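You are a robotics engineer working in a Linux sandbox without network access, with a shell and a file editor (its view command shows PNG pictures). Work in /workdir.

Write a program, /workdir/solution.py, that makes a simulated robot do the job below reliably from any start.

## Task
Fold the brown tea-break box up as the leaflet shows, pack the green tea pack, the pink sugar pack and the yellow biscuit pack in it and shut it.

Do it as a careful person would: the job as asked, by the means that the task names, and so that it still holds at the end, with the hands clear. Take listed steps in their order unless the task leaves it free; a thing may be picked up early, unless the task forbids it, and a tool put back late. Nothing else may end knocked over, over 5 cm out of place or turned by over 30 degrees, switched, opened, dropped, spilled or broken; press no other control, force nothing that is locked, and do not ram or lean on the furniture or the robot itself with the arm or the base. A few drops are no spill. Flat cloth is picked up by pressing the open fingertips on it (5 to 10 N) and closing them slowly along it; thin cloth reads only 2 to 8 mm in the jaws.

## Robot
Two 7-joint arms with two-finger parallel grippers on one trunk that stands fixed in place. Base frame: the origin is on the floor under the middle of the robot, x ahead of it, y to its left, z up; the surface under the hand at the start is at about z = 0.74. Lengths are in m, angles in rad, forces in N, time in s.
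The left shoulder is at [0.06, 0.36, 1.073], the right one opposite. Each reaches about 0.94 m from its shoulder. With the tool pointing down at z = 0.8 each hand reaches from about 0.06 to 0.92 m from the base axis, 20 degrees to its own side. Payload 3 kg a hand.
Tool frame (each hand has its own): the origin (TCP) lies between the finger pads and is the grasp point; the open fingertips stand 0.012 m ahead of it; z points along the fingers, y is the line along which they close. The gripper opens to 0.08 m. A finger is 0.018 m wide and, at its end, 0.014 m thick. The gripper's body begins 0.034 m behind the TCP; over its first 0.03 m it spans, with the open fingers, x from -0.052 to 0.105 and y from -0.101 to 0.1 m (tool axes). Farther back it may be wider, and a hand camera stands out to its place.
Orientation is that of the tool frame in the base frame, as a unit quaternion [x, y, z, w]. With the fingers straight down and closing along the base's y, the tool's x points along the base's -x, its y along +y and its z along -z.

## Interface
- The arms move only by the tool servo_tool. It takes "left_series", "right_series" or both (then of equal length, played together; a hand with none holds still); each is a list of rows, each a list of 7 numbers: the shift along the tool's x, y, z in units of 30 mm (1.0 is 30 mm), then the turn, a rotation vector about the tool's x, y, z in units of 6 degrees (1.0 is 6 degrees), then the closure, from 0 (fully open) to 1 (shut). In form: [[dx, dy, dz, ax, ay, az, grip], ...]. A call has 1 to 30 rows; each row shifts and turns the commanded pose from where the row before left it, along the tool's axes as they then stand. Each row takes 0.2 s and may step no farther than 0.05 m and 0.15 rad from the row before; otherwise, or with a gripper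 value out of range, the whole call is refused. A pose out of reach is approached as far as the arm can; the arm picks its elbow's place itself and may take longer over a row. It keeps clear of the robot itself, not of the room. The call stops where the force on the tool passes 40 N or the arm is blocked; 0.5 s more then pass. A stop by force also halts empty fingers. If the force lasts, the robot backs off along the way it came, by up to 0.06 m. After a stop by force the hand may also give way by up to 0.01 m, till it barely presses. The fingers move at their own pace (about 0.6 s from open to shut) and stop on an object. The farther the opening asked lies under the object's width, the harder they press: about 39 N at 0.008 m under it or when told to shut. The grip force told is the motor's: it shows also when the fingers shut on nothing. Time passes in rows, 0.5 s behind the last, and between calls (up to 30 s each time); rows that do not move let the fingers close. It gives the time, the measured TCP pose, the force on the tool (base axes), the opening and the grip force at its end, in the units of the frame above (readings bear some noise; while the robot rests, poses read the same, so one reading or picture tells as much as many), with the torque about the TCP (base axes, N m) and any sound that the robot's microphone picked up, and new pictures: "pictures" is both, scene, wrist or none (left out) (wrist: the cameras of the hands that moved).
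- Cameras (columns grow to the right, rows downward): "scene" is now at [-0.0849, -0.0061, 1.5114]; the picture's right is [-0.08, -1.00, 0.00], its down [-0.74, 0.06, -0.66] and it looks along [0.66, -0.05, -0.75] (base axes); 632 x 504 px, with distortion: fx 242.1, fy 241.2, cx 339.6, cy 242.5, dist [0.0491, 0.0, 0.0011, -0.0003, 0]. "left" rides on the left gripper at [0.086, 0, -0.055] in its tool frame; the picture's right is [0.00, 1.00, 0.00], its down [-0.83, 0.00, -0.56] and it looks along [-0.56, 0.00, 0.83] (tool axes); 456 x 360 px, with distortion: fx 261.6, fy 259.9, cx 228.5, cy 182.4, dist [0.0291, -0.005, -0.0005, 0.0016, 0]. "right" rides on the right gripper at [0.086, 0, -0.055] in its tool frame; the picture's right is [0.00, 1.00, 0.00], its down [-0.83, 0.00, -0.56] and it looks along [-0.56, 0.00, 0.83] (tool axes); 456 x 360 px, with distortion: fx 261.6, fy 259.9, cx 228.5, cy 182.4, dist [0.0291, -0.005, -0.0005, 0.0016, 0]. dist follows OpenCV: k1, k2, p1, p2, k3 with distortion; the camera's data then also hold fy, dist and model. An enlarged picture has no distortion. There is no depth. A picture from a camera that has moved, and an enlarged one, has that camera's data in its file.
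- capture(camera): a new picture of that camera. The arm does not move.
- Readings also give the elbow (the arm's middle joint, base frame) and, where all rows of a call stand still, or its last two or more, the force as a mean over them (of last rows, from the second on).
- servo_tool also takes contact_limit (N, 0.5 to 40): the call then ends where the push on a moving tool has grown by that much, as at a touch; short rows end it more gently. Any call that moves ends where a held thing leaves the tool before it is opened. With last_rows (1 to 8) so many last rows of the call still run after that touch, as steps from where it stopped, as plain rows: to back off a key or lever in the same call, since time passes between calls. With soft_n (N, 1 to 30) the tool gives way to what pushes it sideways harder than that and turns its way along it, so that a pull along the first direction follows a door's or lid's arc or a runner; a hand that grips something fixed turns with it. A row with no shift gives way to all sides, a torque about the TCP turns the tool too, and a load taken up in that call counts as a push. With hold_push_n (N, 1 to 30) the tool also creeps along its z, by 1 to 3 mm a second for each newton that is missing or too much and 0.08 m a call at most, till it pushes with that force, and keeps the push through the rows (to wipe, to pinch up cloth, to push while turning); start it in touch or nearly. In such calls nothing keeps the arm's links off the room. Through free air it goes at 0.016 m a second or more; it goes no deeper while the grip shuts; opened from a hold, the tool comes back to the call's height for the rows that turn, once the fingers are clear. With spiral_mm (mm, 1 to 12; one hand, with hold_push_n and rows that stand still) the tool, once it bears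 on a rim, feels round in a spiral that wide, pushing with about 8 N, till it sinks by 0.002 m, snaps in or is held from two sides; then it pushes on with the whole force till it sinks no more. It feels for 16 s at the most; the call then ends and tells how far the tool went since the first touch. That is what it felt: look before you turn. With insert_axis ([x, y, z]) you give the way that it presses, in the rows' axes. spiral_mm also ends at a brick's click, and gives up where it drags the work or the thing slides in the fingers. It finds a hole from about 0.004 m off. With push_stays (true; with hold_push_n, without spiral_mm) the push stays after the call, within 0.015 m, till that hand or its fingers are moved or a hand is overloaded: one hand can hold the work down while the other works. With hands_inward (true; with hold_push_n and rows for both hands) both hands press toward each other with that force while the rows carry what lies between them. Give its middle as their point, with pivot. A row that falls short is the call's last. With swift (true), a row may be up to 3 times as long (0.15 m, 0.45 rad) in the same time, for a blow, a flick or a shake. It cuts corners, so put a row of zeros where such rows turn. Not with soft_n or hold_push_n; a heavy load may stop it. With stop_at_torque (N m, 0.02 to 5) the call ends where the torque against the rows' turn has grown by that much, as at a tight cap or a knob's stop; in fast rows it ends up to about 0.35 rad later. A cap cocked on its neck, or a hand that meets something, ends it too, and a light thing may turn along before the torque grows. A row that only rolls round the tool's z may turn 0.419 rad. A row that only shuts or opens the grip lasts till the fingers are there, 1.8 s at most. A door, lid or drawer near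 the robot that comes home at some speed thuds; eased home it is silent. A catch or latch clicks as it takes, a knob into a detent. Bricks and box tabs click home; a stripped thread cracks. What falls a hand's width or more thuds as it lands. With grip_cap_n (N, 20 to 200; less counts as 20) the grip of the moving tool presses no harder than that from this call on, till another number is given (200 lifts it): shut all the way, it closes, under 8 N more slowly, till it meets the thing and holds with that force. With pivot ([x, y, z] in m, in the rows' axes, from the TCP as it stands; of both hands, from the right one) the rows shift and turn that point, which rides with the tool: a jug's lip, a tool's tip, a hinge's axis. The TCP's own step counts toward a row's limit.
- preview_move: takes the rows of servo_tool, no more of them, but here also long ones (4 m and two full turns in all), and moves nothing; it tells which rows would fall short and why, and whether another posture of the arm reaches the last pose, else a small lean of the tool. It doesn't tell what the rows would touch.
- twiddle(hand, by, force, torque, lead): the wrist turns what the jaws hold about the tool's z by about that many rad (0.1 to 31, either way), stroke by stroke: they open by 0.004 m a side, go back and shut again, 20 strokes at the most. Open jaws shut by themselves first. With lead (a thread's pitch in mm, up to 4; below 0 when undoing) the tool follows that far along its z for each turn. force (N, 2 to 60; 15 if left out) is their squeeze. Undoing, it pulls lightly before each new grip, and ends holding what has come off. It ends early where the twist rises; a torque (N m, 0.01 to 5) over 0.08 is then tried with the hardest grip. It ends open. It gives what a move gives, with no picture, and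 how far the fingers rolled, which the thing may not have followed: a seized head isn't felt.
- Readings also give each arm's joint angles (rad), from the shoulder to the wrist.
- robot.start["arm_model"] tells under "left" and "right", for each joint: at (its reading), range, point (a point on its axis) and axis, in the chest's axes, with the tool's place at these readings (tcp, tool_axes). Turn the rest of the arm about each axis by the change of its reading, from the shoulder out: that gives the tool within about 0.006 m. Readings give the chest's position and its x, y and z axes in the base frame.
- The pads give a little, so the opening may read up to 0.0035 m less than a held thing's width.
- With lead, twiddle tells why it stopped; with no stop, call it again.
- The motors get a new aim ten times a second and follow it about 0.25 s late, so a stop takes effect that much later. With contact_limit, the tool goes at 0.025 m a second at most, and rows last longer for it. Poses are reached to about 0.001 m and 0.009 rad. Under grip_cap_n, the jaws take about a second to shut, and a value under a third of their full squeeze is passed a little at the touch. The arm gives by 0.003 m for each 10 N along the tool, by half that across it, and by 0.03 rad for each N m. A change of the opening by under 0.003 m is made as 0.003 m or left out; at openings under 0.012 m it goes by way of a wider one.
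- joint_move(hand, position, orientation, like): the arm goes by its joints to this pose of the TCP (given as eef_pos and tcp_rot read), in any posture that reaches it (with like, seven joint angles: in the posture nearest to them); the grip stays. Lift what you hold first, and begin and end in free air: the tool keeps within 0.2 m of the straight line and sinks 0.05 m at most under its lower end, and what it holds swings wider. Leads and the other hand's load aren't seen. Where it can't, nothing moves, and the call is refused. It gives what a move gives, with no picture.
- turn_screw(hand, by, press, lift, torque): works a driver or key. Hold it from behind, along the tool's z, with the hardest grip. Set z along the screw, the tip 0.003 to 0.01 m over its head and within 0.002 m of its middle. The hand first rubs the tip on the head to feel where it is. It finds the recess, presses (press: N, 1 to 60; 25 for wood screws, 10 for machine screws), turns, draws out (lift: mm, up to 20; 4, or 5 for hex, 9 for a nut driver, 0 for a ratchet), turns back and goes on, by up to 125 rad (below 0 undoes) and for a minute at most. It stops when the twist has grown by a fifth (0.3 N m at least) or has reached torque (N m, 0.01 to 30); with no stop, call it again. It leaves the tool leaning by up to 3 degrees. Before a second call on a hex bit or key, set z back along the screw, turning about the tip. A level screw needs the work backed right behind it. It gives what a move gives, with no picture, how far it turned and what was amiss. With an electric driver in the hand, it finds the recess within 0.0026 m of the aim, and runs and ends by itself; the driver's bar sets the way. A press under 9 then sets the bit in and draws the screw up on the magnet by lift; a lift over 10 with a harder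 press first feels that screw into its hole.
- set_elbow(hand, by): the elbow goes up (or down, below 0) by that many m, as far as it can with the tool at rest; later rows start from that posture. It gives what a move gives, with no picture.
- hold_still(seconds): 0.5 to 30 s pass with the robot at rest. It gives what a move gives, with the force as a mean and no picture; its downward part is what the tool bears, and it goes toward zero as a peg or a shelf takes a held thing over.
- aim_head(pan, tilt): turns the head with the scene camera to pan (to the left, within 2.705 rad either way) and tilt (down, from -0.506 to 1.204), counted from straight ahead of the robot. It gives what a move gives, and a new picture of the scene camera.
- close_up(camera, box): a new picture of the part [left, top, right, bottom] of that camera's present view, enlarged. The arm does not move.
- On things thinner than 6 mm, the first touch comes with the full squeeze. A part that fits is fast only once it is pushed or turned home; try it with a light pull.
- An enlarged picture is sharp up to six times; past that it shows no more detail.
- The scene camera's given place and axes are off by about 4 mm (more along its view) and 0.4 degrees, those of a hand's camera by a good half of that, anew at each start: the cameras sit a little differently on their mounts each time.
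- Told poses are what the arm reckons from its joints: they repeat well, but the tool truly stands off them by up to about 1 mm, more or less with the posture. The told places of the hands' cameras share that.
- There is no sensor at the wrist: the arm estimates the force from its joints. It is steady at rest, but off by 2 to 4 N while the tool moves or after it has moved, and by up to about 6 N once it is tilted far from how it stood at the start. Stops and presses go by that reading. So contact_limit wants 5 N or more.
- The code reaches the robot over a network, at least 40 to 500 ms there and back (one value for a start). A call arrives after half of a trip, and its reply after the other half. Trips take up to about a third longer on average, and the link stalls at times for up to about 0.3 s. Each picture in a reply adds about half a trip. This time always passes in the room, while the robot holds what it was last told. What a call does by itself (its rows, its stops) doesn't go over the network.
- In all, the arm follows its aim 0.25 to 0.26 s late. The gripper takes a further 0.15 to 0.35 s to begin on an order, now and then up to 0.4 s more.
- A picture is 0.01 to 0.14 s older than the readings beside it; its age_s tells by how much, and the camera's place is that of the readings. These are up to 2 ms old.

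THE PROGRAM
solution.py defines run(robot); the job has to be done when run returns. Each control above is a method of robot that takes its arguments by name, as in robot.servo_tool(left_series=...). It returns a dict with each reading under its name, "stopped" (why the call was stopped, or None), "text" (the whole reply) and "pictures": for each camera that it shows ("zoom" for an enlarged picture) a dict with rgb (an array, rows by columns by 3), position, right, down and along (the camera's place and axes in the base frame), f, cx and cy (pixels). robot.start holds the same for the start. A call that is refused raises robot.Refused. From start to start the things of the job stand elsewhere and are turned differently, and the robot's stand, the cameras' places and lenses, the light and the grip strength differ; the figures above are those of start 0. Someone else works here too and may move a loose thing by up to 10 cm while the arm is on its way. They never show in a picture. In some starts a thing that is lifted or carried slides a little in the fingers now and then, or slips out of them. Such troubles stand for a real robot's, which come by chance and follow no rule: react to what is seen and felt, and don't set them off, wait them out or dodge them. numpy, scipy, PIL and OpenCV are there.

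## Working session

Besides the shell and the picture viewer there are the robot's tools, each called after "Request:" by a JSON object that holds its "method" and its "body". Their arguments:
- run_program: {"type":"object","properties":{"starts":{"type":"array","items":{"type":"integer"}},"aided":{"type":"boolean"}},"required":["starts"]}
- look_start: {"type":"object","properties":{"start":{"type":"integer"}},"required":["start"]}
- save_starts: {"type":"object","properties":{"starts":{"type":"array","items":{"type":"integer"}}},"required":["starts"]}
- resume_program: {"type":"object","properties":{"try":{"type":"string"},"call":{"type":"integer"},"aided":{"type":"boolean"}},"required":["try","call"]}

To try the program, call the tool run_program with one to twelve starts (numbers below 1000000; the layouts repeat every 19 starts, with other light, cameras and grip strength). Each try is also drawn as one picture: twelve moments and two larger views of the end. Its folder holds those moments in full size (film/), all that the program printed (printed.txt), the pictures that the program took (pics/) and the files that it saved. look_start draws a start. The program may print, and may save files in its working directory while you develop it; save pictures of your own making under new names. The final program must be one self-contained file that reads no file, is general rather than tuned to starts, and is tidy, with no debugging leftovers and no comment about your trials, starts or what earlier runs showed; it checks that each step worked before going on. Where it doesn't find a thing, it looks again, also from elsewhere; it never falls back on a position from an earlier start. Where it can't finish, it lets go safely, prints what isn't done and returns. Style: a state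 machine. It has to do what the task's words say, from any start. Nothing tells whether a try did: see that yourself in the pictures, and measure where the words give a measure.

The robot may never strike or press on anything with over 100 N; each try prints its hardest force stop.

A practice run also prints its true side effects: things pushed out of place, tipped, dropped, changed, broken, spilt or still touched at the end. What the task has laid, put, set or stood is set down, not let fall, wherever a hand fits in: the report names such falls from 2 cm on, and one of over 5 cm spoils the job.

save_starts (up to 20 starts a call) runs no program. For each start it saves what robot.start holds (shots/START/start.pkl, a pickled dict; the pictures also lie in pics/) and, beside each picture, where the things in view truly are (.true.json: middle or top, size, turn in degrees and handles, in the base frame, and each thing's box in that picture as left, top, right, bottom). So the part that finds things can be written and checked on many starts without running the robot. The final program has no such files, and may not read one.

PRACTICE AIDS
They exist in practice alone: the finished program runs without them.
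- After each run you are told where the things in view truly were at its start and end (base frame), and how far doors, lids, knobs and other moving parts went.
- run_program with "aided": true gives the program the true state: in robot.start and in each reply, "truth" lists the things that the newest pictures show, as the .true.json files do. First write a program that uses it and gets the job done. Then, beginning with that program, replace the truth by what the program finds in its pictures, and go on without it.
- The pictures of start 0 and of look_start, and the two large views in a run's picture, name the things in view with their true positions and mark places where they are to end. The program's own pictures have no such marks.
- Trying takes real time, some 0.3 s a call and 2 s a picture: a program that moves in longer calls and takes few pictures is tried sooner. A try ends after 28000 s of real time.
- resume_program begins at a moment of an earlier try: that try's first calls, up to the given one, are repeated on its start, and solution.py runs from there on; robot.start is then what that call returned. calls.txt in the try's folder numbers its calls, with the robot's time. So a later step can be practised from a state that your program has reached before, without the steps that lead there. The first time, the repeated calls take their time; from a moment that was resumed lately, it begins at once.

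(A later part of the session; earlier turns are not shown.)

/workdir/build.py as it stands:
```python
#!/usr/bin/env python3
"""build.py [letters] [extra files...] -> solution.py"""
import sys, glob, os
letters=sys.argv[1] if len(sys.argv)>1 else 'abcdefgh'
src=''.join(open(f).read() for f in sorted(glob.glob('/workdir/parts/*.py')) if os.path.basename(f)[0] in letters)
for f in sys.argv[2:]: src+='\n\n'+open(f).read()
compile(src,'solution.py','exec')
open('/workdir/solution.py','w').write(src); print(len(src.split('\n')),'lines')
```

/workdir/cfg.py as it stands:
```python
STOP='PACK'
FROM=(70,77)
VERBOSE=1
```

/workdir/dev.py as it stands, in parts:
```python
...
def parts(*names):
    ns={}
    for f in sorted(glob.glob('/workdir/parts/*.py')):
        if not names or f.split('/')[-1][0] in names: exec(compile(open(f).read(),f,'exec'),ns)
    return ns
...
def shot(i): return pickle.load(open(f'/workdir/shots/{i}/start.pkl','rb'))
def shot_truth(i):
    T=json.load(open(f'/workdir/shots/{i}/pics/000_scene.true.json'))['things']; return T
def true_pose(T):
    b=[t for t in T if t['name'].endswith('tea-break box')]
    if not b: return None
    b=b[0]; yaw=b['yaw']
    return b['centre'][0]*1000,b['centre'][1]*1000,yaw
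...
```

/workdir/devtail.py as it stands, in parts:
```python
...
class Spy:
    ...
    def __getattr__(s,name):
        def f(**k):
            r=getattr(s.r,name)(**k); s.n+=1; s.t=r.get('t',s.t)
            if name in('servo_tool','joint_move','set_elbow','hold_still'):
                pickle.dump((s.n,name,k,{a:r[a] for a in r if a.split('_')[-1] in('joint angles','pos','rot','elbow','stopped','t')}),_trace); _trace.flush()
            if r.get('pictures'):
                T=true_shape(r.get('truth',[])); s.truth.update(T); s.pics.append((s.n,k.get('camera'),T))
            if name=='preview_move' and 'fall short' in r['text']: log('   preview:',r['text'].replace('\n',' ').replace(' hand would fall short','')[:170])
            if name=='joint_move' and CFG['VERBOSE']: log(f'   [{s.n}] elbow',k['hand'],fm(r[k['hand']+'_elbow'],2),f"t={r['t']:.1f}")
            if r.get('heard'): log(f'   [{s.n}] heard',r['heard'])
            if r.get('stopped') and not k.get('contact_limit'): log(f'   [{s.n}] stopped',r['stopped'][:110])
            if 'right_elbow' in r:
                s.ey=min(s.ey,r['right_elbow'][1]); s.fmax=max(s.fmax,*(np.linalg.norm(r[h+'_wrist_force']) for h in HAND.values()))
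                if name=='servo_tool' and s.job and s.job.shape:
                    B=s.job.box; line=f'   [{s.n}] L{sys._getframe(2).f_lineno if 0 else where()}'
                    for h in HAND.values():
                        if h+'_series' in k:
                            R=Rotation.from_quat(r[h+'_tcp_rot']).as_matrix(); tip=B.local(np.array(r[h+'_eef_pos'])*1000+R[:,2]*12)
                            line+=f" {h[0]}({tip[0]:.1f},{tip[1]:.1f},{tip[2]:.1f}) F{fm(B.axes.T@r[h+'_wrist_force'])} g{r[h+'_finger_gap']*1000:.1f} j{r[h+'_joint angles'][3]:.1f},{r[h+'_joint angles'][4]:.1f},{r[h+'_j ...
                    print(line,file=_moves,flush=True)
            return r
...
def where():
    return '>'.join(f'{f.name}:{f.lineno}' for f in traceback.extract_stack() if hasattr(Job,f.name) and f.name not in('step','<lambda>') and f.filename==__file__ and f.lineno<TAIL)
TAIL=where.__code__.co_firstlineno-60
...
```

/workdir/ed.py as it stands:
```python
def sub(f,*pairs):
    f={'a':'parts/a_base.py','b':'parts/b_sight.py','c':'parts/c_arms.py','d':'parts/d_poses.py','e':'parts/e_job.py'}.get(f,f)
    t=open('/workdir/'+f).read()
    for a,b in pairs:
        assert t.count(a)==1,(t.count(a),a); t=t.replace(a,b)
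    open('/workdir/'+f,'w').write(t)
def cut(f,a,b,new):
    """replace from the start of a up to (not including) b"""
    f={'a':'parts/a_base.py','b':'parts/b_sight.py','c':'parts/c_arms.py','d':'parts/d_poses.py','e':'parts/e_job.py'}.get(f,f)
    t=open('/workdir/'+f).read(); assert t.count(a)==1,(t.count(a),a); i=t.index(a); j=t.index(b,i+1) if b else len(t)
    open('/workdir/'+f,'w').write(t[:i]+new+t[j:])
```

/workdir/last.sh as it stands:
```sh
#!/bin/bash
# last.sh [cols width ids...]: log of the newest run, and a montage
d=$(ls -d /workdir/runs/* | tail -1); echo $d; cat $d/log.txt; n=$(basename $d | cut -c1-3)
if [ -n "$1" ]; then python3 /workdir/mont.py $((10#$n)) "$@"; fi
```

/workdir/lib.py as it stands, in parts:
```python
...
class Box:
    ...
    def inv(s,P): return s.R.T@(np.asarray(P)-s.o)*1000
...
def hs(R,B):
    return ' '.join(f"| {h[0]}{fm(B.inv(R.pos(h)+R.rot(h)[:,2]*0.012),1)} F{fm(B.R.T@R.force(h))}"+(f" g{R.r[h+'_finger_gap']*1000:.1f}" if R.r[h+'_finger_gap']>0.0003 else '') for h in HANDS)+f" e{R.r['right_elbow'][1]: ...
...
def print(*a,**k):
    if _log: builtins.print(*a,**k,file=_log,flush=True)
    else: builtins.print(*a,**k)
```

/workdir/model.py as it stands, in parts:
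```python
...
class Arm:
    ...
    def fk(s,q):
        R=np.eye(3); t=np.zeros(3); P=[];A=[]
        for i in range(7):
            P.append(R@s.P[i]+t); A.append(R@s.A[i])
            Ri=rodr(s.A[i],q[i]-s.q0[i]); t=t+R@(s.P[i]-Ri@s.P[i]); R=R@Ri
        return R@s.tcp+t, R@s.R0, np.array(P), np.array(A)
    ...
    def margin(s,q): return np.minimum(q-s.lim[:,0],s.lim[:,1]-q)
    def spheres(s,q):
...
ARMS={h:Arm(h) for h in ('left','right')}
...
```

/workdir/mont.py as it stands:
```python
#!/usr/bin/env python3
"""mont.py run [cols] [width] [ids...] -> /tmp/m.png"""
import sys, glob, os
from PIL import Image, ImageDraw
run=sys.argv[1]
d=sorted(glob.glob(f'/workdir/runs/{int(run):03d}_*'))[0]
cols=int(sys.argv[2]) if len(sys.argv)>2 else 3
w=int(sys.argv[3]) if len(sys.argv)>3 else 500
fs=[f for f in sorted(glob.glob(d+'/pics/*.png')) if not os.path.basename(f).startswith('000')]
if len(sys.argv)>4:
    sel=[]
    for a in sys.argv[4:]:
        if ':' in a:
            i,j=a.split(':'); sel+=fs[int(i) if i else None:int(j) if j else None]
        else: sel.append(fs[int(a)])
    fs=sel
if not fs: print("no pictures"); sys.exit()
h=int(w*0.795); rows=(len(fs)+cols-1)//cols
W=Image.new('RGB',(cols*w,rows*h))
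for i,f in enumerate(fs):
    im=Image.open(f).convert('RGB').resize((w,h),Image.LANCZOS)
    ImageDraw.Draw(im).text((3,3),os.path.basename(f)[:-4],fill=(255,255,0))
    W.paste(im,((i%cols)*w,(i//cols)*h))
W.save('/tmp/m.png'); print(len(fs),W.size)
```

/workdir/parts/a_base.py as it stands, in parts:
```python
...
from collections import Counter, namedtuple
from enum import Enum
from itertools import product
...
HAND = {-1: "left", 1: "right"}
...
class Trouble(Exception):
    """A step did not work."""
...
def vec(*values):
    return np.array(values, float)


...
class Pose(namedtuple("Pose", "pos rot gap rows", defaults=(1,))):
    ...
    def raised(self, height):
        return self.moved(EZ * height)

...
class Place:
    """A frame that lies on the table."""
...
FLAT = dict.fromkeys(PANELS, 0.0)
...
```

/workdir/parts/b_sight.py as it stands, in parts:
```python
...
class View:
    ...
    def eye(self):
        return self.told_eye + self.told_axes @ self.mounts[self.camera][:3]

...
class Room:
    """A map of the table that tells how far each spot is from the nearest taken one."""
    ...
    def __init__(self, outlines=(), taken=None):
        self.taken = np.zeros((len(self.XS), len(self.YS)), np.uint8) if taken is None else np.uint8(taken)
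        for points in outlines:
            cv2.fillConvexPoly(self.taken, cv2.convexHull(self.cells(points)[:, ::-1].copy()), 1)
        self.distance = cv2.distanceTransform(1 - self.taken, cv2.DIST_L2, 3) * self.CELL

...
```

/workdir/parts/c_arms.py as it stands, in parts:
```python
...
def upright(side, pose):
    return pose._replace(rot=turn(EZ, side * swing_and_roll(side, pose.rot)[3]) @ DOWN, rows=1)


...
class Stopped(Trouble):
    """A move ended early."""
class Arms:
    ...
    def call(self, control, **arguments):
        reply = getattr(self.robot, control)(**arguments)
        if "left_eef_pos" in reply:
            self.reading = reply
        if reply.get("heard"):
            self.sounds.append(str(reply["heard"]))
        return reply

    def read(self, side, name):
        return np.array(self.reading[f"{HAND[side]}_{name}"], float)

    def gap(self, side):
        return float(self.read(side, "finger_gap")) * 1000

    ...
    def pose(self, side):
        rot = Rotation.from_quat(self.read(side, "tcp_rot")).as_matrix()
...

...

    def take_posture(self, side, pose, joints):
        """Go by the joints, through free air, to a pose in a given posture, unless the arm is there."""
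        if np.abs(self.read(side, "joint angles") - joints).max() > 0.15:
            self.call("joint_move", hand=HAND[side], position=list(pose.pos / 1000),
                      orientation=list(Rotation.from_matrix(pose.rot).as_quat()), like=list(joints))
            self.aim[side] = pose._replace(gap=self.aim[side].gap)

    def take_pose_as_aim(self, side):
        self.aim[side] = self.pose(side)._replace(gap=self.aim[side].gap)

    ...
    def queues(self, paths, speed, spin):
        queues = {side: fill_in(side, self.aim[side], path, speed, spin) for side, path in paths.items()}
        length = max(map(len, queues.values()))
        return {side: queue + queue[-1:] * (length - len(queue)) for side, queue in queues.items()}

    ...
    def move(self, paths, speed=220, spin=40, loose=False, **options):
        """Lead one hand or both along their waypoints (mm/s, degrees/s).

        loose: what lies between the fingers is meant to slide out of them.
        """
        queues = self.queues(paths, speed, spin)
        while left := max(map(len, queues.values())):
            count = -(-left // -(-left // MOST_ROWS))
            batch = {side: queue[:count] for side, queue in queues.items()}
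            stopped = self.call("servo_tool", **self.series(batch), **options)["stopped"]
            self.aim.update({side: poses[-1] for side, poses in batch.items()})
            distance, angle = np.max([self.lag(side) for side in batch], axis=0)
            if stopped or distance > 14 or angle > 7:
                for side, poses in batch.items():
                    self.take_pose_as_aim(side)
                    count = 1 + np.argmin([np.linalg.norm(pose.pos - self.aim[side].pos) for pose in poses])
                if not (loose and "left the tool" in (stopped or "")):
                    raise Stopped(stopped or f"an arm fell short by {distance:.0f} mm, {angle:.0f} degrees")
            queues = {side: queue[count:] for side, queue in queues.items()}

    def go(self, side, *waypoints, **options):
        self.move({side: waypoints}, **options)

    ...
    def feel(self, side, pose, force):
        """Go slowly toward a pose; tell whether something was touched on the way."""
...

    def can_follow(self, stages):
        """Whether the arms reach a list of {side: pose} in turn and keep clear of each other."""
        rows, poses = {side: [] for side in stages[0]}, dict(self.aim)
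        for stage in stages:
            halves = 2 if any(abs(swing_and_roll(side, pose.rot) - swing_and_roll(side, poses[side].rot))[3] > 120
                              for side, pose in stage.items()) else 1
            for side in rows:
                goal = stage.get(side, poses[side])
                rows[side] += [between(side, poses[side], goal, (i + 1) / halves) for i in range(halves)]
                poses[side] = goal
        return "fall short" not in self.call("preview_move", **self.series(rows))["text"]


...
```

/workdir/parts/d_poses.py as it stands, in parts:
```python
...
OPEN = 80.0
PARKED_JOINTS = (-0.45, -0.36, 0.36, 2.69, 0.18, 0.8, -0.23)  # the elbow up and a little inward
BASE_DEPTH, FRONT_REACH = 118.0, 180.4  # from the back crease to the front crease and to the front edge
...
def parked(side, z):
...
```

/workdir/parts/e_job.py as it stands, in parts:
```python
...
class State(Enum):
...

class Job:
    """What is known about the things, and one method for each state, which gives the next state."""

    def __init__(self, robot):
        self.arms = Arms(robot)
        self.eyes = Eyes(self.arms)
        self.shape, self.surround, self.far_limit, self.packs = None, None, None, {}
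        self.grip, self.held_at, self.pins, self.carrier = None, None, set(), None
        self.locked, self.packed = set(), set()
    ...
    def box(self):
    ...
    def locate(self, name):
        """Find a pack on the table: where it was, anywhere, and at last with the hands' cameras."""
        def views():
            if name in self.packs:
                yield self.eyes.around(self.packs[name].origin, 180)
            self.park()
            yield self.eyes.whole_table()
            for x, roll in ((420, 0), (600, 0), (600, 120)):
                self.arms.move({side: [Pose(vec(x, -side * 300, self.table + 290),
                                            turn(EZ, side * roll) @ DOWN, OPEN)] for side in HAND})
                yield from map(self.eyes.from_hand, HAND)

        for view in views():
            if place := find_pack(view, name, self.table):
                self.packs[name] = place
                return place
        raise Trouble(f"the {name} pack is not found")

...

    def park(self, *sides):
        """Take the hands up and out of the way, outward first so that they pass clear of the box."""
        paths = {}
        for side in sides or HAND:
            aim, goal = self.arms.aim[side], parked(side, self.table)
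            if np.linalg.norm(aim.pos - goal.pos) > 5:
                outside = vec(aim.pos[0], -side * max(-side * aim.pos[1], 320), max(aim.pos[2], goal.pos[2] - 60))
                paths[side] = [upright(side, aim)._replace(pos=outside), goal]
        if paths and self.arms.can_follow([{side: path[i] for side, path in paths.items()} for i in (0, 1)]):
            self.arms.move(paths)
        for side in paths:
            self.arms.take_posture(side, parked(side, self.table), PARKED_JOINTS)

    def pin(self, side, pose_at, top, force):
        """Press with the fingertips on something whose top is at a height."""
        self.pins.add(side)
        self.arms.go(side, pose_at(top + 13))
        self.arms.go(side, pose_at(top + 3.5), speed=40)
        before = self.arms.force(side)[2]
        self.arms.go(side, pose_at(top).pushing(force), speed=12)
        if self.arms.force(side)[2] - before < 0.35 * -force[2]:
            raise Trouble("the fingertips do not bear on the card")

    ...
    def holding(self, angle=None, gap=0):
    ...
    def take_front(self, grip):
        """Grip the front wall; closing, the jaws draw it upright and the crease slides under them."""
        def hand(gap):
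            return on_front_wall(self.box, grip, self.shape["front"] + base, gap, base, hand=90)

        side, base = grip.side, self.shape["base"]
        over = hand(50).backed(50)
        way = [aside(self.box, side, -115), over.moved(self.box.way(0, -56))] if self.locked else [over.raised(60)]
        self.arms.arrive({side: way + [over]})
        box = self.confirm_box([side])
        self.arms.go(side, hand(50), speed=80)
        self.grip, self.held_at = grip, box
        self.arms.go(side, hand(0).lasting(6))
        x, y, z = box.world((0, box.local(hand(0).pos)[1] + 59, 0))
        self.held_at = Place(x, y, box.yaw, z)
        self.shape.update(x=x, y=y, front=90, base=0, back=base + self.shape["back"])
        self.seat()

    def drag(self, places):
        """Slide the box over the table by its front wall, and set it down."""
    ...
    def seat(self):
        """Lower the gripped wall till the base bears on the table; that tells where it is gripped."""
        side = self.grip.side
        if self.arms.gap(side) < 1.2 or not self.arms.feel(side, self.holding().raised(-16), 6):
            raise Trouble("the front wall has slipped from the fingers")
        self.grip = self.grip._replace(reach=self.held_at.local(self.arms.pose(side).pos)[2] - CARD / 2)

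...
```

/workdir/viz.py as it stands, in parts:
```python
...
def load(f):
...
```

```bash
cd /workdir; python3 - <<'E'
from ed import *
sub('e',('''        self.shape.update(x=x, y=y, front=90, base=0, back=base + self.shape["back"])
        self.seat()
''','''        self.shape.update(x=x, y=y, front=90, base=0, back=base + self.shape["back"])
        self.arms.go(side, self.holding().raised(3), speed=60)
        self.seat()
'''),
('''        if self.arms.gap(side) < 1.2 or not self.arms.feel(side, self.holding().raised(-16), 6):
            raise Trouble("the front wall has slipped from the fingers")
''','''        touched = self.arms.gap(side) > 1.2 and self.arms.feel(side, self.holding().raised(-16), 6)
        if not touched or self.arms.gap(side) > 7:
            raise Trouble("the front wall is not between the fingers")
'''))
E
./build.py abcde devtail.py
```

```text
1687 lines
```

Request:
{"method": "resume_program", "body": {"try": "070_start1", "call": 77, "aided": true}}

```text
start 1: the program ran to its end; ended at 275 s after 74 calls; force stops 0; side effects: none; picture: runs/075_start1/film.png
truly, at the start (base frame, m): brown tea-break box middle [0.456, 0.022, 0.741], turned -88.0 degrees; green tea pack middle [0.764, 0.262, 0.749], turned 165.0 degrees; brown tea-break box inside top [0.46, 0.022, 0.743], turned -88.0 degrees; pink sugar pack middle [0.527, -0.311, 0.748], turned -104.0 degrees; yellow biscuit pack middle [0.62, -0.225, 0.749], turned 92.0 degrees; brown tea-break box right lid wing middle [0.639, -0.088, 0.741], turned to 0.0 degrees (shut 90.0, open 0.0); brown tea-break box right inner wall middle [0.462, -0.182, 0.741], turned to 0.0 degrees (shut 90.0, open 0.0); brown tea-break box right back ear middle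 [0.549, -0.102, 0.741], turned to 0.0 degrees (shut 90.0, open 0.0); brown tea-break box left back ear middle [0.541, 0.15, 0.741], turned to 0.0 degrees (shut 90.0, open 0.0); brown tea-break box right wall top middle [0.461, -0.148, 0.741], turned to 0.0 degrees (shut 90.0, open 0.0); brown tea-break box left lid wing middle [0.633, 0.142, 0.741], turned to 0.0 degrees (shut 90.0, open 0.0); brown tea-break box left outer wall middle [0.452, 0.157, 0.741], turned to -0.0 degrees (shut 90.0, open 0.0); brown tea-break box left wall top middle [0.451, 0.191, 0.741], turned to 0.0 degrees (shut 90.0, open 0.0); brown tea-break box back wall middle [0.547, 0.024, 0.741], turned to -0.0 degrees (shut 90.0, open 0.0); brown tea-break box right outer wall middle [0.46, -0.113, 0.741], turned to -0.0 degrees (shut 90.0, open 0.0); brown tea-break box left inner wall middle [0.45, 0.226, 0.741], turned to 0.0 degrees (shut 90.0, open 0.0)
truly, at the end (base frame, m): brown tea-break box middle [0.529, 0.049, 0.741], turned -90.0 degrees; green tea pack middle [0.764, 0.262, 0.749], turned 165.0 degrees; brown tea-break box inside top [0.533, 0.049, 0.743], turned -90.0 degrees; pink sugar pack middle [0.529, -0.362, 0.748], turned -104.0 degrees; yellow biscuit pack middle [0.64, -0.222, 0.749], turned 92.0 degrees; brown tea-break box left inner wall middle [0.529, 0.253, 0.742], turned to 0.5 degrees (shut 90.0, open 0.0); brown tea-break box left front ear middle [0.46, 0.175, 0.77], turned to -0.0 degrees (shut 90.0, open 0.0); brown tea-break box left wall top middle [0.529, 0.219, 0.742], turned to -0.5 degrees (shut 90.0, open 0.0); brown tea-break box left lid wing middle [0.602, 0.164, 0.862], turned to 0.1 degrees (shut 90.0, open 0.0); brown tea-break box left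 outer wall middle [0.529, 0.184, 0.742], turned to 0.4 degrees (shut 90.0, open 0.0); brown tea-break box left back ear middle [0.607, 0.17, 0.77], turned to -37.2 degrees (shut 90.0, open 0.0); brown tea-break box right inner wall middle [0.529, -0.155, 0.742], turned to 0.0 degrees (shut 90.0, open 0.0); thumb nut middle [0.575, 0.52, 0.747], turned -90.0 degrees; brown tea-break box front wall middle [0.459, 0.049, 0.771], turned to 69.7 degrees (shut 90.0, open 0.0); brown tea-break box right wall top middle [0.529, -0.121, 0.742], turned to 1.2 degrees (shut 90.0, open 0.0); brown tea-break box lid middle [0.602, 0.049, 0.861], turned to 0.0 degrees (shut 90.0, open 0.0)
truly, parts that move: brown tea-break box right lid wing turns from 90 (shut) to 0 (open) degrees: 0 at the start, 0 to 7.3 on the way, 1.1 at the end; brown tea-break box right inner wall turns from 90 (shut) to 0 (open) degrees: 0 at the start, 0 to 0 on the way, 0 at the end; brown tea-break box right back ear turns from 90 (shut) to 0 (open) degrees: 0 at the start, -68.3 to 143.5 on the way, 83.3 at the end; brown tea-break box left back ear turns from 90 (shut) to 0 (open) degrees: 0 at the start, -68.3 to 0.1 on the way, -37.2 at the end; brown tea-break box right wall top turns from 90 (shut) to 0 (open) degrees: 0 at the start, 0 to 1.3 on the way, 1.2 at the end; brown tea-break box left lid wing turns from 90 (shut) to 0 (open) degrees: 0 at the start, 0 to 0.2 on the way, 0.1 at the end; brown tea-break box left outer wall turns from 90 (shut) to 0 (open) degrees: -0 at the start, -1 to 0.5 on the way, 0.4 at the end; brown tea-break box left wall top turns from 90 (shut) to 0 (open) degrees: 0 at the start, -0.6 to 0 on the way, -0.5 at the end
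```

```bash
cd /workdir; ./last.sh
```

```text
/workdir/runs/075_start1
resumed /workdir/runs/070_start1/state_0077_BACK_WALL.pkl
[77] t=128 BACK_WALL (elbow 0.00, Fmax 0)
  [78] look 2144/2160 d0.4,0.3,0.1 (455,20,-89) err(-1.4,0.2,-0.5) b=12/12 F=70/69
  [86] look 3020/3092 d0.2,0.2,0.1 (454,20,-89) err(-1.5,0.2,-0.6) b=12/12 F=70/70
   [111] elbow left (0.04,0.32,1.40) t=206.6
   [112] elbow right (0.04,-0.32,1.40) t=207.7
  [113] look 2112/2188 d0.3,0.2,0.1 (451,20,-90) err(-0.4,0.4,0.2) F=62/62 B=97/96 lBe=-38/-37 rBe=-38
[113] t=208 EARS (elbow -0.41, Fmax 29)
  [114] look 2112/2196 d0.3,0.2,0.1 (451,20,-90) err(-0.3,0.4,0.2) F=62/62 B=98/96 lBe=-38/-37 rBe=-38
  [117] look 1432/1476 d0.4,0.3,0.1 (451,21,-90) err(-0.1,0.6,0.2) F=63/62 B=98/96 lBe=-38/-37 rBe=-38
  [126] look 1504/1676 d0.3,0.3,0.1 (530,48,-90) err(-0.0,0.4,0.0) F=80/80 B=94/91 lBe=-38/-37 rBe=-38
  [144] look 1672/1856 d0.3,0.2,0.1 (531,49,-90) err(-1.1,0.7,0.2) F=78/79 B=83/83 K=3 lO=-3/0 lBe=-38/-37 rBe=84 rFe=87/88
[144] t=268 EARS (elbow -0.38, Fmax 16)
   [148] stopped stopped in row 7 (right hand): the arm was blocked (forearm on something outside); the commanded pose is now t
  [148] TROUBLE Stopped stopped in row 7 (right hand): the arm was blocked (forearm on something outside); the commanded pose is now the measured one @ step:1568 ears:1360 hold_box:1119 park:1043
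    truth F=70 B=83 lBe=-37 rFe=88 (529,49,-90,0)
[151] t=275 END EARS real 312 (elbow -0.42, Fmax 3)
```

```bash
cd /workdir; cut -c1-190 runs/075_start1/moves.txt | sed 's/Lback_wall//;s/Lears//' | tail -n 7; cat > ikfit.py <<'E'
import numpy as np, pickle, sys
from model import ARMS, Rot
np.set_printoptions(precision=2,suppress=True,linewidth=200)
def trace(run):
    import glob
    f=open(glob.glob(f'/workdir/runs/{run}*/trace.pkl')[0],'rb'); out=[]
    try:
        while 1: out.append(pickle.load(f))
    except EOFError: return out
def step(a,q,p,R,lam=1e-4,w=0.3,W=np.ones(7),it=4):
    for k in range(it):
        p0,R0,P,A=a.fk(q); e=np.r_[p-p0,w*Rot.from_matrix(R@R0.T).as_rotvec()]
        J=np.vstack([np.cross(A,p0-P).T,w*A.T]); Ji=(W[:,None]*J.T)@np.linalg.inv(J@(W[:,None]*J.T)+lam*np.eye(6))
        q=np.clip(q+Ji@e,a.lim[:,0],a.lim[:,1])
    return q
def segs(run):
    T=trace(run); out=[]
    for (_,_,_,r0),(n,name,k,r1) in zip(T,T[1:]):
        if name!='servo_tool' or r1['stopped']: continue
        for h in ('left','right'):
            if h+'_series' in k: out.append((n,h,np.array(r0[h+'_joint angles']),np.array(k[h+'_series']),np.array(r1[h+'_joint angles'])))
    return out
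def roll(a,q,rows,**kw):
    p,R=a.fk(q)[:2]
    for r in rows:
        p=p+R@r[:3]*0.03; R=R@Rot.from_rotvec(r[3:6]*6,degrees=True).as_matrix(); q=step(a,q,p,R,**kw)
    return q
if __name__=='__main__':
    for n,h,q0,rows,q1 in segs(sys.argv[1]):
        a=ARMS[h]; q=roll(a,q0,rows); e=lambda q:a.fk(q)[2][3][1]
        if abs(q-q1).max()>0.03: print(n,h[0],len(rows),q1,q-q1,f'{e(q0):.3f} {e(q1):.3f} {e(q):.3f}')
E
python3 ikfit.py 075
```

```text
   [137] :1374 r(220.5,100.8,57.8) F(1,-2,2) g79.9 j2.3,-0.7,-0.3,0.2 e-0.35
   [138] :1375 r(112.1,36.3,38.4) F(2,-2,2) g79.9 j2.3,0.3,-0.4,0.3 e-0.15
   [140] :1377 r(229.0,18.2,88.4) F(-0,-0,0) g79.9 j2.6,0.3,-0.4,0.2 e-0.21
   [141] :1380 r(230.7,-39.9,116.8) F(-1,-1,-0) g79.9 j2.5,0.2,0.5,0.2 e-0.28
   [145] :1360>hold_box:1118>release_front:1104 l(-66.8,-66.9,32.7) F(-1,-3,-1) g2.9 j2.6,0.2,-0.1,-1.3 e0.28
   [146] :1360>hold_box:1118>release_front:1109 l(-76.6,-76.3,141.7) F(-1,-3,-0) g39.6 j2.7,0.3,0.2,-1.3 e0.31
   [148] :1360>hold_box:1119>park:1043 l(-272.0,-78.6,168.1) F(-1,-2,-2) g79.6 j2.7,0.1,0.6,-1.5 e0.35 r(402.0,-58.2,190.7) F(1,0,0) g79.9 j2.7,-0.3,0.7,0.2 e-0.42
89 l 6 [ 0.05  0.42  0.34  2.58  0.96  0.12 -2.15] [-0.02  0.04  0.02 -0.01  0.03 -0.02 -0.04] 0.323 0.322 0.325
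107 l 3 [ 0.05  0.41  0.34  2.58  0.96  0.13 -2.14] [ 0.03 -0.04 -0.03  0.01 -0.03  0.03  0.03] 0.322 0.323 0.320
115 l 14 [ 0.28  0.12  0.44  2.75  0.43  0.18 -1.27] [-0.05  0.    0.04 -0.   -0.02 -0.    0.02] 0.319 0.295 0.296
137 r 6 [-0.02  0.62  0.16  2.25 -0.72 -0.3   0.2 ] [ 0.03 -0.   -0.04 -0.   -0.02 -0.02  0.03] -0.331 -0.353 -0.347
138 r 19 [ 1.01  0.69 -0.35  2.34  0.31 -0.41  0.3 ] [ 0.01 -0.   -0.02  0.   -0.03  0.01  0.03] -0.353 -0.153 -0.153
141 r 5 [ 1.1   0.17 -0.68  2.52  0.24  0.5   0.21] [ 0.07  0.02 -0.07 -0.01  0.04  0.01 -0.03] -0.214 -0.279 -0.273
```

```bash
cd /workdir; sed -n 70,140p model.py; cat > kin.py <<'E'
"""kinematic dry run of the job: kin.py layouts... [-v]"""
import sys, re, glob, json, pickle, numpy as np
from scipy.spatial.transform import Rotation as Rot
import model, dev
from model import ARMS
from ikfit import step
src=''.join(open(f).read() for f in sorted(glob.glob('/workdir/parts/*.py')))
i=src.index('class Job:'); src=src[:i]+re.sub(r'raise (Trouble|Moved)\((?!"no hand|"the arms cannot).*\)\n','pass\n',src[i:])
ns={}; exec(compile(src,'sol','exec'),ns); globals().update({k:v for k,v in ns.items() if k[:2]!='__'})
VERB='-v' in sys.argv
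import traceback
def where(): return '>'.join(f'{f.name}:{f.lineno}' for f in traceback.extract_stack() if f.filename=='sol' and hasattr(Job,f.name) and f.name!='step')
def armarm(q):
    S=[]
    for h in ('left','right'):
        a=ARMS[h]; p,R,_,_=a.fk(q[h]); s=a.spheres(q[h])
        hb=[(*(p+R@np.array(v)/1000),r/1000) for v,r in (((0,-78,-62),28),((0,-40,-62),28),((0,0,-70),32),((0,40,-62),28),((0,78,-62),28),((90,0,-62),18),((-35,0,-65),22))]
        S.append(np.vstack([s,hb]))
    return 1000*(np.linalg.norm(S[0][:,None,:3]-S[1][None,:,:3],axis=2)-S[0][:,None,3]-S[1][None,:,3]).min()
class Fake:
    class Refused(Exception): pass
    def __init__(s,st):
        s.q={h:np.array(st[h+'_joint angles']) for h in ARMS}; s.g={h:.08 for h in ARMS}; s.t=0; s.start=dict(st,**s.reading()); s.cmd={h:ARMS[h].fk(s.q[h])[:2] for h in ARMS}; s.worst={}; s.calls=0
    def reading(s):
        r={'stopped':None,'t':s.t,'heard':'click'}
        for h,a in ARMS.items():
            p,R,P,A=a.fk(s.q[h]); r.update({h+'_eef_pos':p,h+'_tcp_rot':Rot.from_matrix(R).as_quat(),h+'_joint angles':s.q[h],h+'_elbow':P[3],h+'_finger_gap':s.g[h],h+'_wrist_force':np.zeros(3)})
        return r
    def note(s,k,v):
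        if v<s.worst.get(k,(1e9,))[0]: s.worst[k]=(v,s.at)
    def check(s,hs):
        for h in hs:
            a=ARMS[h]; m=a.margin(s.q[h]); P=a.fk(s.q[h])[2]
            for j in (3,4,5,6): s.note(f'{h[0]}j{j+1}',m[j])
            if h=='right': s.note('ey',P[3][1]); s.note('wy',P[5][1])
            s.note(h[0]+'in',abs(P[3][1]))
        s.note('aa',armarm(s.q))
    def servo_tool(s,**k):
        s.at=where(); hs=[h for h in ARMS if h+'_series' in k]; s.calls+=1
        for i in range(len(k[hs[0]+'_series'])):
            for h in hs:
                r=np.array(k[h+'_series'][i]); p,R=s.cmd[h]
                assert np.linalg.norm(r[:3])<=1.667 and np.linalg.norm(r[3:6])*6<=8.59,(s.at,r)
                p=p+R@r[:3]*0.03; R=R@Rot.from_rotvec(r[3:6]*6,degrees=True).as_matrix(); s.cmd[h]=(p,R)
                s.q[h]=step(ARMS[h],s.q[h],p,R,it=3); s.g[h]=.08*(1-r[6])
            s.t+=.2
            if i%2==0: s.check(hs)
        s.t+=.9; s.check(hs)
        if VERB: print('   ',s.at,*[f'{h[0]} {s.q[h][3:]} e{ARMS[h].fk(s.q[h])[2][3][1]:.2f}' for h in hs],f'aa{armarm(s.q):.0f}')
        return s.reading()
    def hold_still(s,seconds): s.t+=seconds; return s.reading()
    def joint_move(s,hand,position,orientation,like):
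        s.at=where()+'J'; a=ARMS[hand]; p,R=np.array(position),Rot.from_quat(orientation).as_matrix(); q=np.array(like,float); p0,R0=a.fk(q)[:2]
        for u in np.linspace(0,1,12)[1:]: q=step(a,q,p0+(p-p0)*u,R0@Rot.from_rotvec(u*Rot.from_matrix(R0.T@R).as_rotvec()).as_matrix())
        q0=s.q[hand]; pa=a.fk(q0)[0]
        for u in np.linspace(0,1,11):
            s.q[hand]=q0+(q-q0)*u; s.check([hand]); d=a.fk(s.q[hand])[0]-pa; e=(p-pa)/(np.linalg.norm(p-pa)+1e-9); s.note('dev',-1000*np.linalg.norm(d-e*(d@e)))
        s.cmd[hand]=(p,R); s.t+=1.5
        if VERB: print('   ',s.at,hand,q0,q)
        return s.reading()
    def preview_move(s,**k):
        q=dict(s.q); cmd=dict(s.cmd); hs=[h for h in ARMS if h+'_series' in k]
        for i in range(len(k[hs[0]+'_series'])):
            rs={h:np.array(k[h+'_series'][i]) for h in hs}; n=int(max(2,*[max(np.linalg.norm(r[:3]),np.linalg.norm(r[3:6])) for r in rs.values()]))
            for u in np.linspace(0,1,n+1)[1:]:
                for h,r in rs.items():
                    p,R=cmd[h]; p=p+R@r[:3]*.03*u; R=R@Rot.from_rotvec(r[3:6]*6*u,degrees=True).as_matrix(); q[h]=step(ARMS[h],q[h],p,R,it=3)
                    if u==1:
                        cmd[h]=(p,R); p1,R1=ARMS[h].fk(q[h])[:2]
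                        if np.linalg.norm(p1-p)>.003 or Rot.from_matrix(R1.T@R).magnitude()>.02:
                            if VERB: print('    preview short',where(),h,i,q[h])
                            return {'text':'fall short'}
            if armarm(q)<5:
                if VERB: print('    preview arms',where(),i)
                return {'text':'fall short'}
        return {'text':'ok'}
FOOT={}
def dry(n,stop=None):
    st=dev.shot(n); T=dev.shot_truth(n); F=Fake(st); job=Job(F); A=job.arms
    def feel(side,pose,force):
        w=where()
        if 'seat' in w: A.go(side,job.holding()._replace(pos=job.holding().pos*(1,1,0)+(0,0,788))); return True
        A.go(side,pose); return False
    A.feel=feel; job.look=lambda *a,**k:None; job.eyes.from_hand=lambda s:None; job.eyes.around=lambda *a:None
    ns['find_pack']=lambda v,name,*a:job.packs[name]
    x,y,yaw=dev.true_pose(T); job.shape=dict(FLAT,x=x,y=y,yaw=yaw,z=740.)
    v=job.eyes.wide; job.packs={}
    for t in T:
        if t['name'].endswith(' pack'): job.packs[t['name'].split()[0]]=Place(t['centre'][0]*1000,t['centre'][1]*1000,t['yaw'],740.)
    if len(job.packs)<3: print('packs missing',n,list(job.packs))
    for nm,p in (('pink',(600,-400)),('yellow',(700,-400)),('green',(700,280))): job.packs.setdefault(nm,Place(*p,0,740.))
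    job.surround=Room(); job.far_limit=FOOT.get(n,[900,774,816,740,770,760,730,735,774,790,890,840,750,760,750,790,800,722,890][n])
    job.park(); state=State.CLEAR_TABLE; out=[]
    while state is not State.DONE and state.name!=stop and len(out)<40:
        F.worst={}; t0=F.t
        try: new=job.step(state)
        except Trouble as e: print(n,state.name,'TROUBLE',e,F.at,F.q); break
        W=F.worst; out.append(W)
        lim=dict(ey=-.385,wy=-.42,aa=15,dev=-45,lin=.15,rin=.15); bad=[f'{k}={v:.2f}@{at}' for k,(v,at) in W.items() if v<lim.get(k,.1)]
        if bad or VERB or '-t' in sys.argv: print(n,state.name,f'{F.t-t0:.0f}s',*bad)
        state=new
    print(n,'end',state.name,f't={F.t:.0f} calls={F.calls}')
if __name__=='__main__':
    np.set_printoptions(precision=2,suppress=True,linewidth=200)
    stop=[a for a in sys.argv[1:] if a.isupper()]
    for n in [int(a) for a in sys.argv[1:] if a.isdigit()]: dry(n,*stop)
E
time python3 kin.py 1 -t
```

```text
 'L':('B',(0,122),(1,0),[(-92,122),(92,122),(92,236.5),(-92,236.5)]),
 'Tuck':('L',(0,236.5),(1,0),[(-88,236.5),(88,236.5),(88,275),(75,292.6),(-75,292.6),(-88,275)])}
for k,sg in (('r',1),('l',-1)):
    m=(lambda p:p) if sg>0 else _mir
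    PAN[k+'O']=('base',(sg*103.3,0),(0,-sg),m([(103.3,-59.5),(166.3,-59.5),(166.3,59.5),(103.3,59.5)]))
    PAN[k+'T']=(k+'O',(sg*166.3,0),(0,-sg),m([(166.3,-55.5),(173.1,-55.5),(173.1,55.5),(166.3,55.5)]))
    PAN[k+'I']=(k+'T',(sg*173.1,0),(0,-sg),m([(173.1,-55.5),(232.5,-52.5),(232.5,52.5),(173.1,55.5)]))
    PAN[k+'Be']=('B',(sg*100,0),(0,-sg),m(EAR)); PAN[k+'Fe']=('F',(sg*100,0),(0,-sg),m([(x,-y) for x,y in EAR]))
    PAN[k+'Lw']=('L',(sg*92,0),(0,-sg),m(WING))
def panel_frames(ang):
    Fr={}
    for n,(par,pt,ax,poly) in PAN.items():
        if par is None: Ri=rot([-1,0,0],ang.get('tilt',0)); Fr[n]=(Ri,V(0,59,1.5)-Ri@V(0,59,1.5)); continue
        R,t=Fr[par]; Ri=rot([*ax,0],ang.get(n,0)); P=V(*pt,1.5); Fr[n]=(R@Ri,t+R@(P-Ri@P))
    return Fr
def poly_dist(Q,poly):
    poly=np.array(poly,float); a=poly; b=np.roll(poly,-1,0); e=b-a
    d=Q[:,None,:2]-a; t=np.clip((d*e).sum(-1)/(e*e).sum(-1),0,1); dist=np.linalg.norm(d-t[...,None]*e,axis=-1).min(1)
    cr=e[:,0]*d[...,1]-e[:,1]*d[...,0]; inside=(cr>=0).all(1)|(cr<=0).all(1)
    return np.hypot(np.where(inside,0,dist),Q[:,2]-1.5)-1.5
class World:
    def __init__(s,B,q=None):
        s.B=B; s.q=q or {h:a.q0.copy() for h,a in ARMS.items()}; s.gap={'left':0,'right':0}; s.err={}
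    def set(s,h,wp,steps=6):
        a=ARMS[h]; p0,R0,_,_=a.fk(s.q[h]); rv=Rot.from_matrix(R0.T@wp[1]).as_rotvec()
        n=max(1,int(np.linalg.norm(rv)/0.25),int(np.linalg.norm(wp[0]-p0)/0.06))
        for i in range(1,n+1):
            s.q[h],s.err[h]=a.ik(p0+(wp[0]-p0)*i/n,R0@Rot.from_rotvec(rv*i/n).as_matrix(),s.q[h],it=25)
        if wp[2] is not None: s.gap[h]=80*(1-wp[2])
    def cloud(s,h):
        p,R,_,_=ARMS[h].fk(s.q[h]); out={}
        for k,P in hand_parts(s.gap[h]).items(): out[k]=np.c_[((p+P@R.T/1000)-s.B.o)@s.B.R*1000,np.zeros(len(P))]
        S=ARMS[h].spheres(s.q[h]); out['arm']=np.c_[(S[:,:3]-s.B.o)@s.B.R*1000,S[:,3]*1000]
        return out
    def check(s,ang,hands=('left','right'),lim=12):
        from scipy.spatial import cKDTree
        Fr=panel_frames(ang); C={h:s.cloud(h) for h in hands}; res={}
        for h in hands:
            for k,P in C[h].items():
                if k!='tip': res[f'{h[0]}.{k}-table']=(P[:,2]-P[:,3]).min()
                for n,(R,t) in Fr.items(): res[f'{h[0]}.{k}-{n}']=(poly_dist((P[:,:3]-t)@R,PAN[n][3])-P[:,3]).min()
        out={k:v for k,v in res.items() if v<(lim if '.tip' not in k else 3)}
        if len(hands)==2:
            best=(1e9,'')
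            for k,P in C['left'].items():
                for j,Q in C['right'].items():
                    if k=='arm' or j=='arm': d=(np.linalg.norm(P[:,None,:3]-Q[None,:,:3],axis=-1)-P[:,None,3]-Q[None,:,3]).min()
                    else: d=cKDTree(P[:,:3]).query(Q[:,:3])[0].min()
                    if k=='arm' and j=='arm': out['AA']=d
                    else: best=min(best,(d,f'LR.{k}-{j}'))
            if best[0]<30: out[best[1]]=best[0]
        for h in hands:
            m=ARMS[h].margin(s.q[h]); 
            if m.min()<0.25: out[f'{h[0]}.j{m.argmin()+1}']=np.degrees(m.min())
            S=ARMS[h].spheres(s.q[h]); wy=(S[:,1]-S[:,3]).min()+0.58
            if wy<0.08: out['wall']=wy*1000
            if s.err.get(h,0)>1e-3: out[f'{h[0]}.IKERR']=s.err[h]*1000
        return out
    def draw(s,ang,hands=('left','right'),sc=1.0,size=420):
        import cv2
        Fr=panel_frames(ang); ims=[]
        for ex,ey,c in (((1,0,0),(0,1,0),(0,40,0)),((1,0,0),(0,0,1),(0,0,150)),((0,1,0),(0,0,1),(0,40,150))):
            im=np.full((size,size,3),255,np.uint8); M=np.array([ex,np.negative(ey)],float)*sc*size/520
            f=lambda P:((P-c)@M.T+size/2).round().astype(np.int32)
            for h in hands:
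                col=(220,60,60) if h=='right' else (60,60,220)
                for k,P in s.cloud(h).items():
                    for (u,v),r in zip(f(P[:,:3]),P[:,3]): cv2.circle(im,(int(u),int(v)),int(r*sc*size/520),col if k!='arm' else tuple(int(160+x/3) for x in col),1 if r else -1)
            for n,(R,t) in Fr.items():
                P=np.c_[np.array(PAN[n][3]),np.full(len(PAN[n][3]),1.5)]@R.T+t; cv2.polylines(im,[f(P)],True,(120,70,0),1,cv2.LINE_AA)
            ims.append(im)
1 CLEAR_TABLE 36s ey=-0.40@clear_table:1231>set_down:1158
1 FRONT_WALL 70s rj4=0.06@front_wall:1291>park:1043 ey=-0.39@front_wall:1291>park:1043
1 PLACE_BLANK 0s
1 BACK_WALL 81s ey=-0.39@back_wall:1343
1 EARS 58s ey=-0.39@ears:1364 rin=0.14@ears:1375
1 EARS 68s lin=0.15@ears:1375 ey=-0.46@ears:1360>hold_box:1119>park:1043
1 EARS 0s
1 SIDE_WALLS 36s lin=0.15@side_walls:1406 aa=11.15@side_walls:1424
1 SIDE_WALLS 69s rin=0.13@side_walls:1390>hold_box:1119>park:1043 aa=11.15@side_walls:1424
1 SIDE_WALLS 0s
1 PACK 28s ey=-0.41@pack:1453>pick:1141
1 PACK 30s ey=-0.40@pack:1461
1 PACK 26s
1 PACK 0s
1 WINGS 50s
1 WINGS 45s ey=-0.39@wings:1495
1 WINGS 0s
1 SHUT 67s
1 end DONE t=670 calls=248sol:472: RuntimeWarning: overflow encountered in multiply

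real	0m6.468s
user	0m6.428s
sys	0m0.136s
```

```bash
cd /workdir; python3 - <<'E'
from ed import *
cut('e','    def park(self','    def pin(','''    def park(self, *sides):
        """Take the hands up and out of the way, outward first so that they pass clear of the box."""
        sides = [side for side in sides or HAND if not self.arms.in_posture(side, PARKED_JOINTS)]
        paths, middle = {}, self.shape["y"] if self.shape else 0
        for side in sides:
            aim = self.arms.aim[side]
            x, y, z = aim.pos
            outside = vec(x, -side * max(-side * y, 220 - side * middle), max(z, self.table + 140))
            paths[side] = [upright(side, aim)._replace(pos=outside)]
        with suppress(Stopped):
            self.arms.move(paths)
        for side in sides:
            self.arms.take_posture(side, parked(side, self.table), PARKED_JOINTS)

''')
sub('a',('from enum import Enum','from contextlib import suppress\nfrom enum import Enum'))
cut('c','    def take_posture','    def take_pose_as_aim','''    def in_posture(self, side, joints):
        return np.abs(self.read(side, "joint angles") - joints).max() < 0.1

    def take_posture(self, side, pose, joints):
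        """Go by the joints, through free air, to a pose, in the posture nearest to the given one."""
        stopped = self.call("joint_move", hand=HAND[side], position=list(pose.pos / 1000), like=list(joints),
                            orientation=list(Rotation.from_matrix(pose.rot).as_quat()))["stopped"]
        self.aim[side] = pose._replace(gap=self.aim[side].gap)
        if stopped:
            self.take_pose_as_aim(side)
            raise Stopped(stopped)

''')
sub('c',('length = max(map(len, queues.values()))','length = max(map(len, queues.values()), default=0)'),
('while left := max(map(len, queues.values())):','while left := max(map(len, queues.values()), default=0):'))
sub('d',('(-0.45, -0.36, 0.36, 2.69, 0.18, 0.8, -0.23)','(-0.66, -0.4, 0.58, 2.68, 0.29, 0.82, -0.32)'))
sub('b',('cv2.distanceTransform(1 - self.taken, cv2.DIST_L2, 3) * self.CELL','cv2.distanceTransform(1 - self.taken, cv2.DIST_L2, 3).clip(0, 1000) * self.CELL'))
E
python3 kin.py 1; python3 kin.py 0 2 3 4 5 6 7 8 9 BACK_WALL > /tmp/a.txt & python3 kin.py 10 11 12 13 14 15 16 17 18 BACK_WALL > /tmp/b.txt; wait; cat /tmp/a.txt /tmp/b.txt | cut -c1-260
```

```text
1 CLEAR_TABLE 35s ey=-0.42@clear_table:1238>set_down:1165
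1 BACK_WALL 80s ey=-0.45@back_wall:1350
1 EARS 58s ey=-0.41@ears:1371 rin=0.14@ears:1382
1 EARS 67s lin=0.14@ears:1382
1 SIDE_WALLS 36s aa=11.15@side_walls:1431
1 SIDE_WALLS 64s ey=-0.46@side_walls:1397>hold_box:1125>release_front:1116 aa=11.15@side_walls:1431 dev=-88.55@side_walls:1397>hold_box:1126>park:1052J
1 PACK 28s ey=-0.42@pack:1460>pick:1148
1 PACK 29s ey=-0.43@pack:1468
1 WINGS 44s ey=-0.41@wings:1502
1 SHUT 66s dev=-58.99@shut:1567>park:1052J
1 end DONE t=656 calls=248
0 CLEAR_TABLE 18s ey=-0.39@clear_table:1235>pick:1151
0 end BACK_WALL t=106 calls=48
2 CLEAR_TABLE 17s ey=-0.42@clear_table:1238>set_down:1165
2 end BACK_WALL t=131 calls=57
3 FRONT_WALL 67s ey=-0.41@front_wall:1288>park:1050
3 end BACK_WALL t=107 calls=48
4 FRONT_WALL 68s rj4=0.00@front_wall:1298>park:1050 ey=-0.42@front_wall:1298>park:1050
4 end BACK_WALL t=108 calls=48
5 CLEAR_TABLE 16s ey=-0.44@clear_table:1238>set_down:1165
5 end BACK_WALL t=107 calls=48
6 FRONT_WALL 67s rj4=0.00@front_wall:1298>park:1050 ey=-0.42@front_wall:1298>park:1050
6 end BACK_WALL t=88 calls=39
7 CLEAR_TABLE 34s ey=-0.42@clear_table:1238>set_down:1165
7 FRONT_WALL 67s ey=-0.40@front_wall:1288>park:1050
7 end BACK_WALL t=122 calls=57
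8 FRONT_WALL 67s ey=-0.41@front_wall:1288>park:1050 dev=-49.65@front_wall:1298>park:1052J
8 PLACE_BLANK 20s rj4=0.04@place_blank:1316>take_front:1083
8 end BACK_WALL t=108 calls=48
9 FRONT_WALL 67s ey=-0.39@front_wall:1255
9 end BACK_WALL t=106 calls=48
10 FRONT_WALL 67s ey=-0.41@front_wall:1288>park:1050
10 end BACK_WALL t=71 calls=31
11 end BACK_WALL t=106 calls=48
12 FRONT_WALL 67s ey=-0.43@front_wall:1261>pin:1060
12 PLACE_BLANK 18s ey=-0.48@place_blank:1319>park:1050 dev=-113.60@place_blank:1319>park:1052J
12 end BACK_WALL t=89 calls=39
13 PLACE_BLANK 18s dev=-112.11@place_blank:1319>park:1052J
13 end BACK_WALL t=89 calls=39
14 CLEAR_TABLE 17s rj4=0.06@clear_table:1238>set_down:1165
14 end BACK_WALL t=105 calls=48
15 CLEAR_TABLE 32s ey=-0.43@clear_table:1238>set_down:1165
15 FRONT_WALL 67s ey=-0.39@front_wall:1255
15 end BACK_WALL t=120 calls=57
16 FRONT_WALL 66s ey=-0.47@front_wall:1278
16 PLACE_BLANK 26s dev=-115.22@place_blank:1319>park:1052J
16 end BACK_WALL t=114 calls=49
17 CLEAR_TABLE 33s ey=-0.40@clear_table:1238>set_down:1165
17 FRONT_WALL 67s rj4=0.00@front_wall:1298>park:1050 ey=-0.39@front_wall:1298>park:1050
17 end BACK_WALL t=121 calls=57
18 FRONT_WALL 67s ey=-0.39@front_wall:1255
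18 end BACK_WALL t=89 calls=39
```

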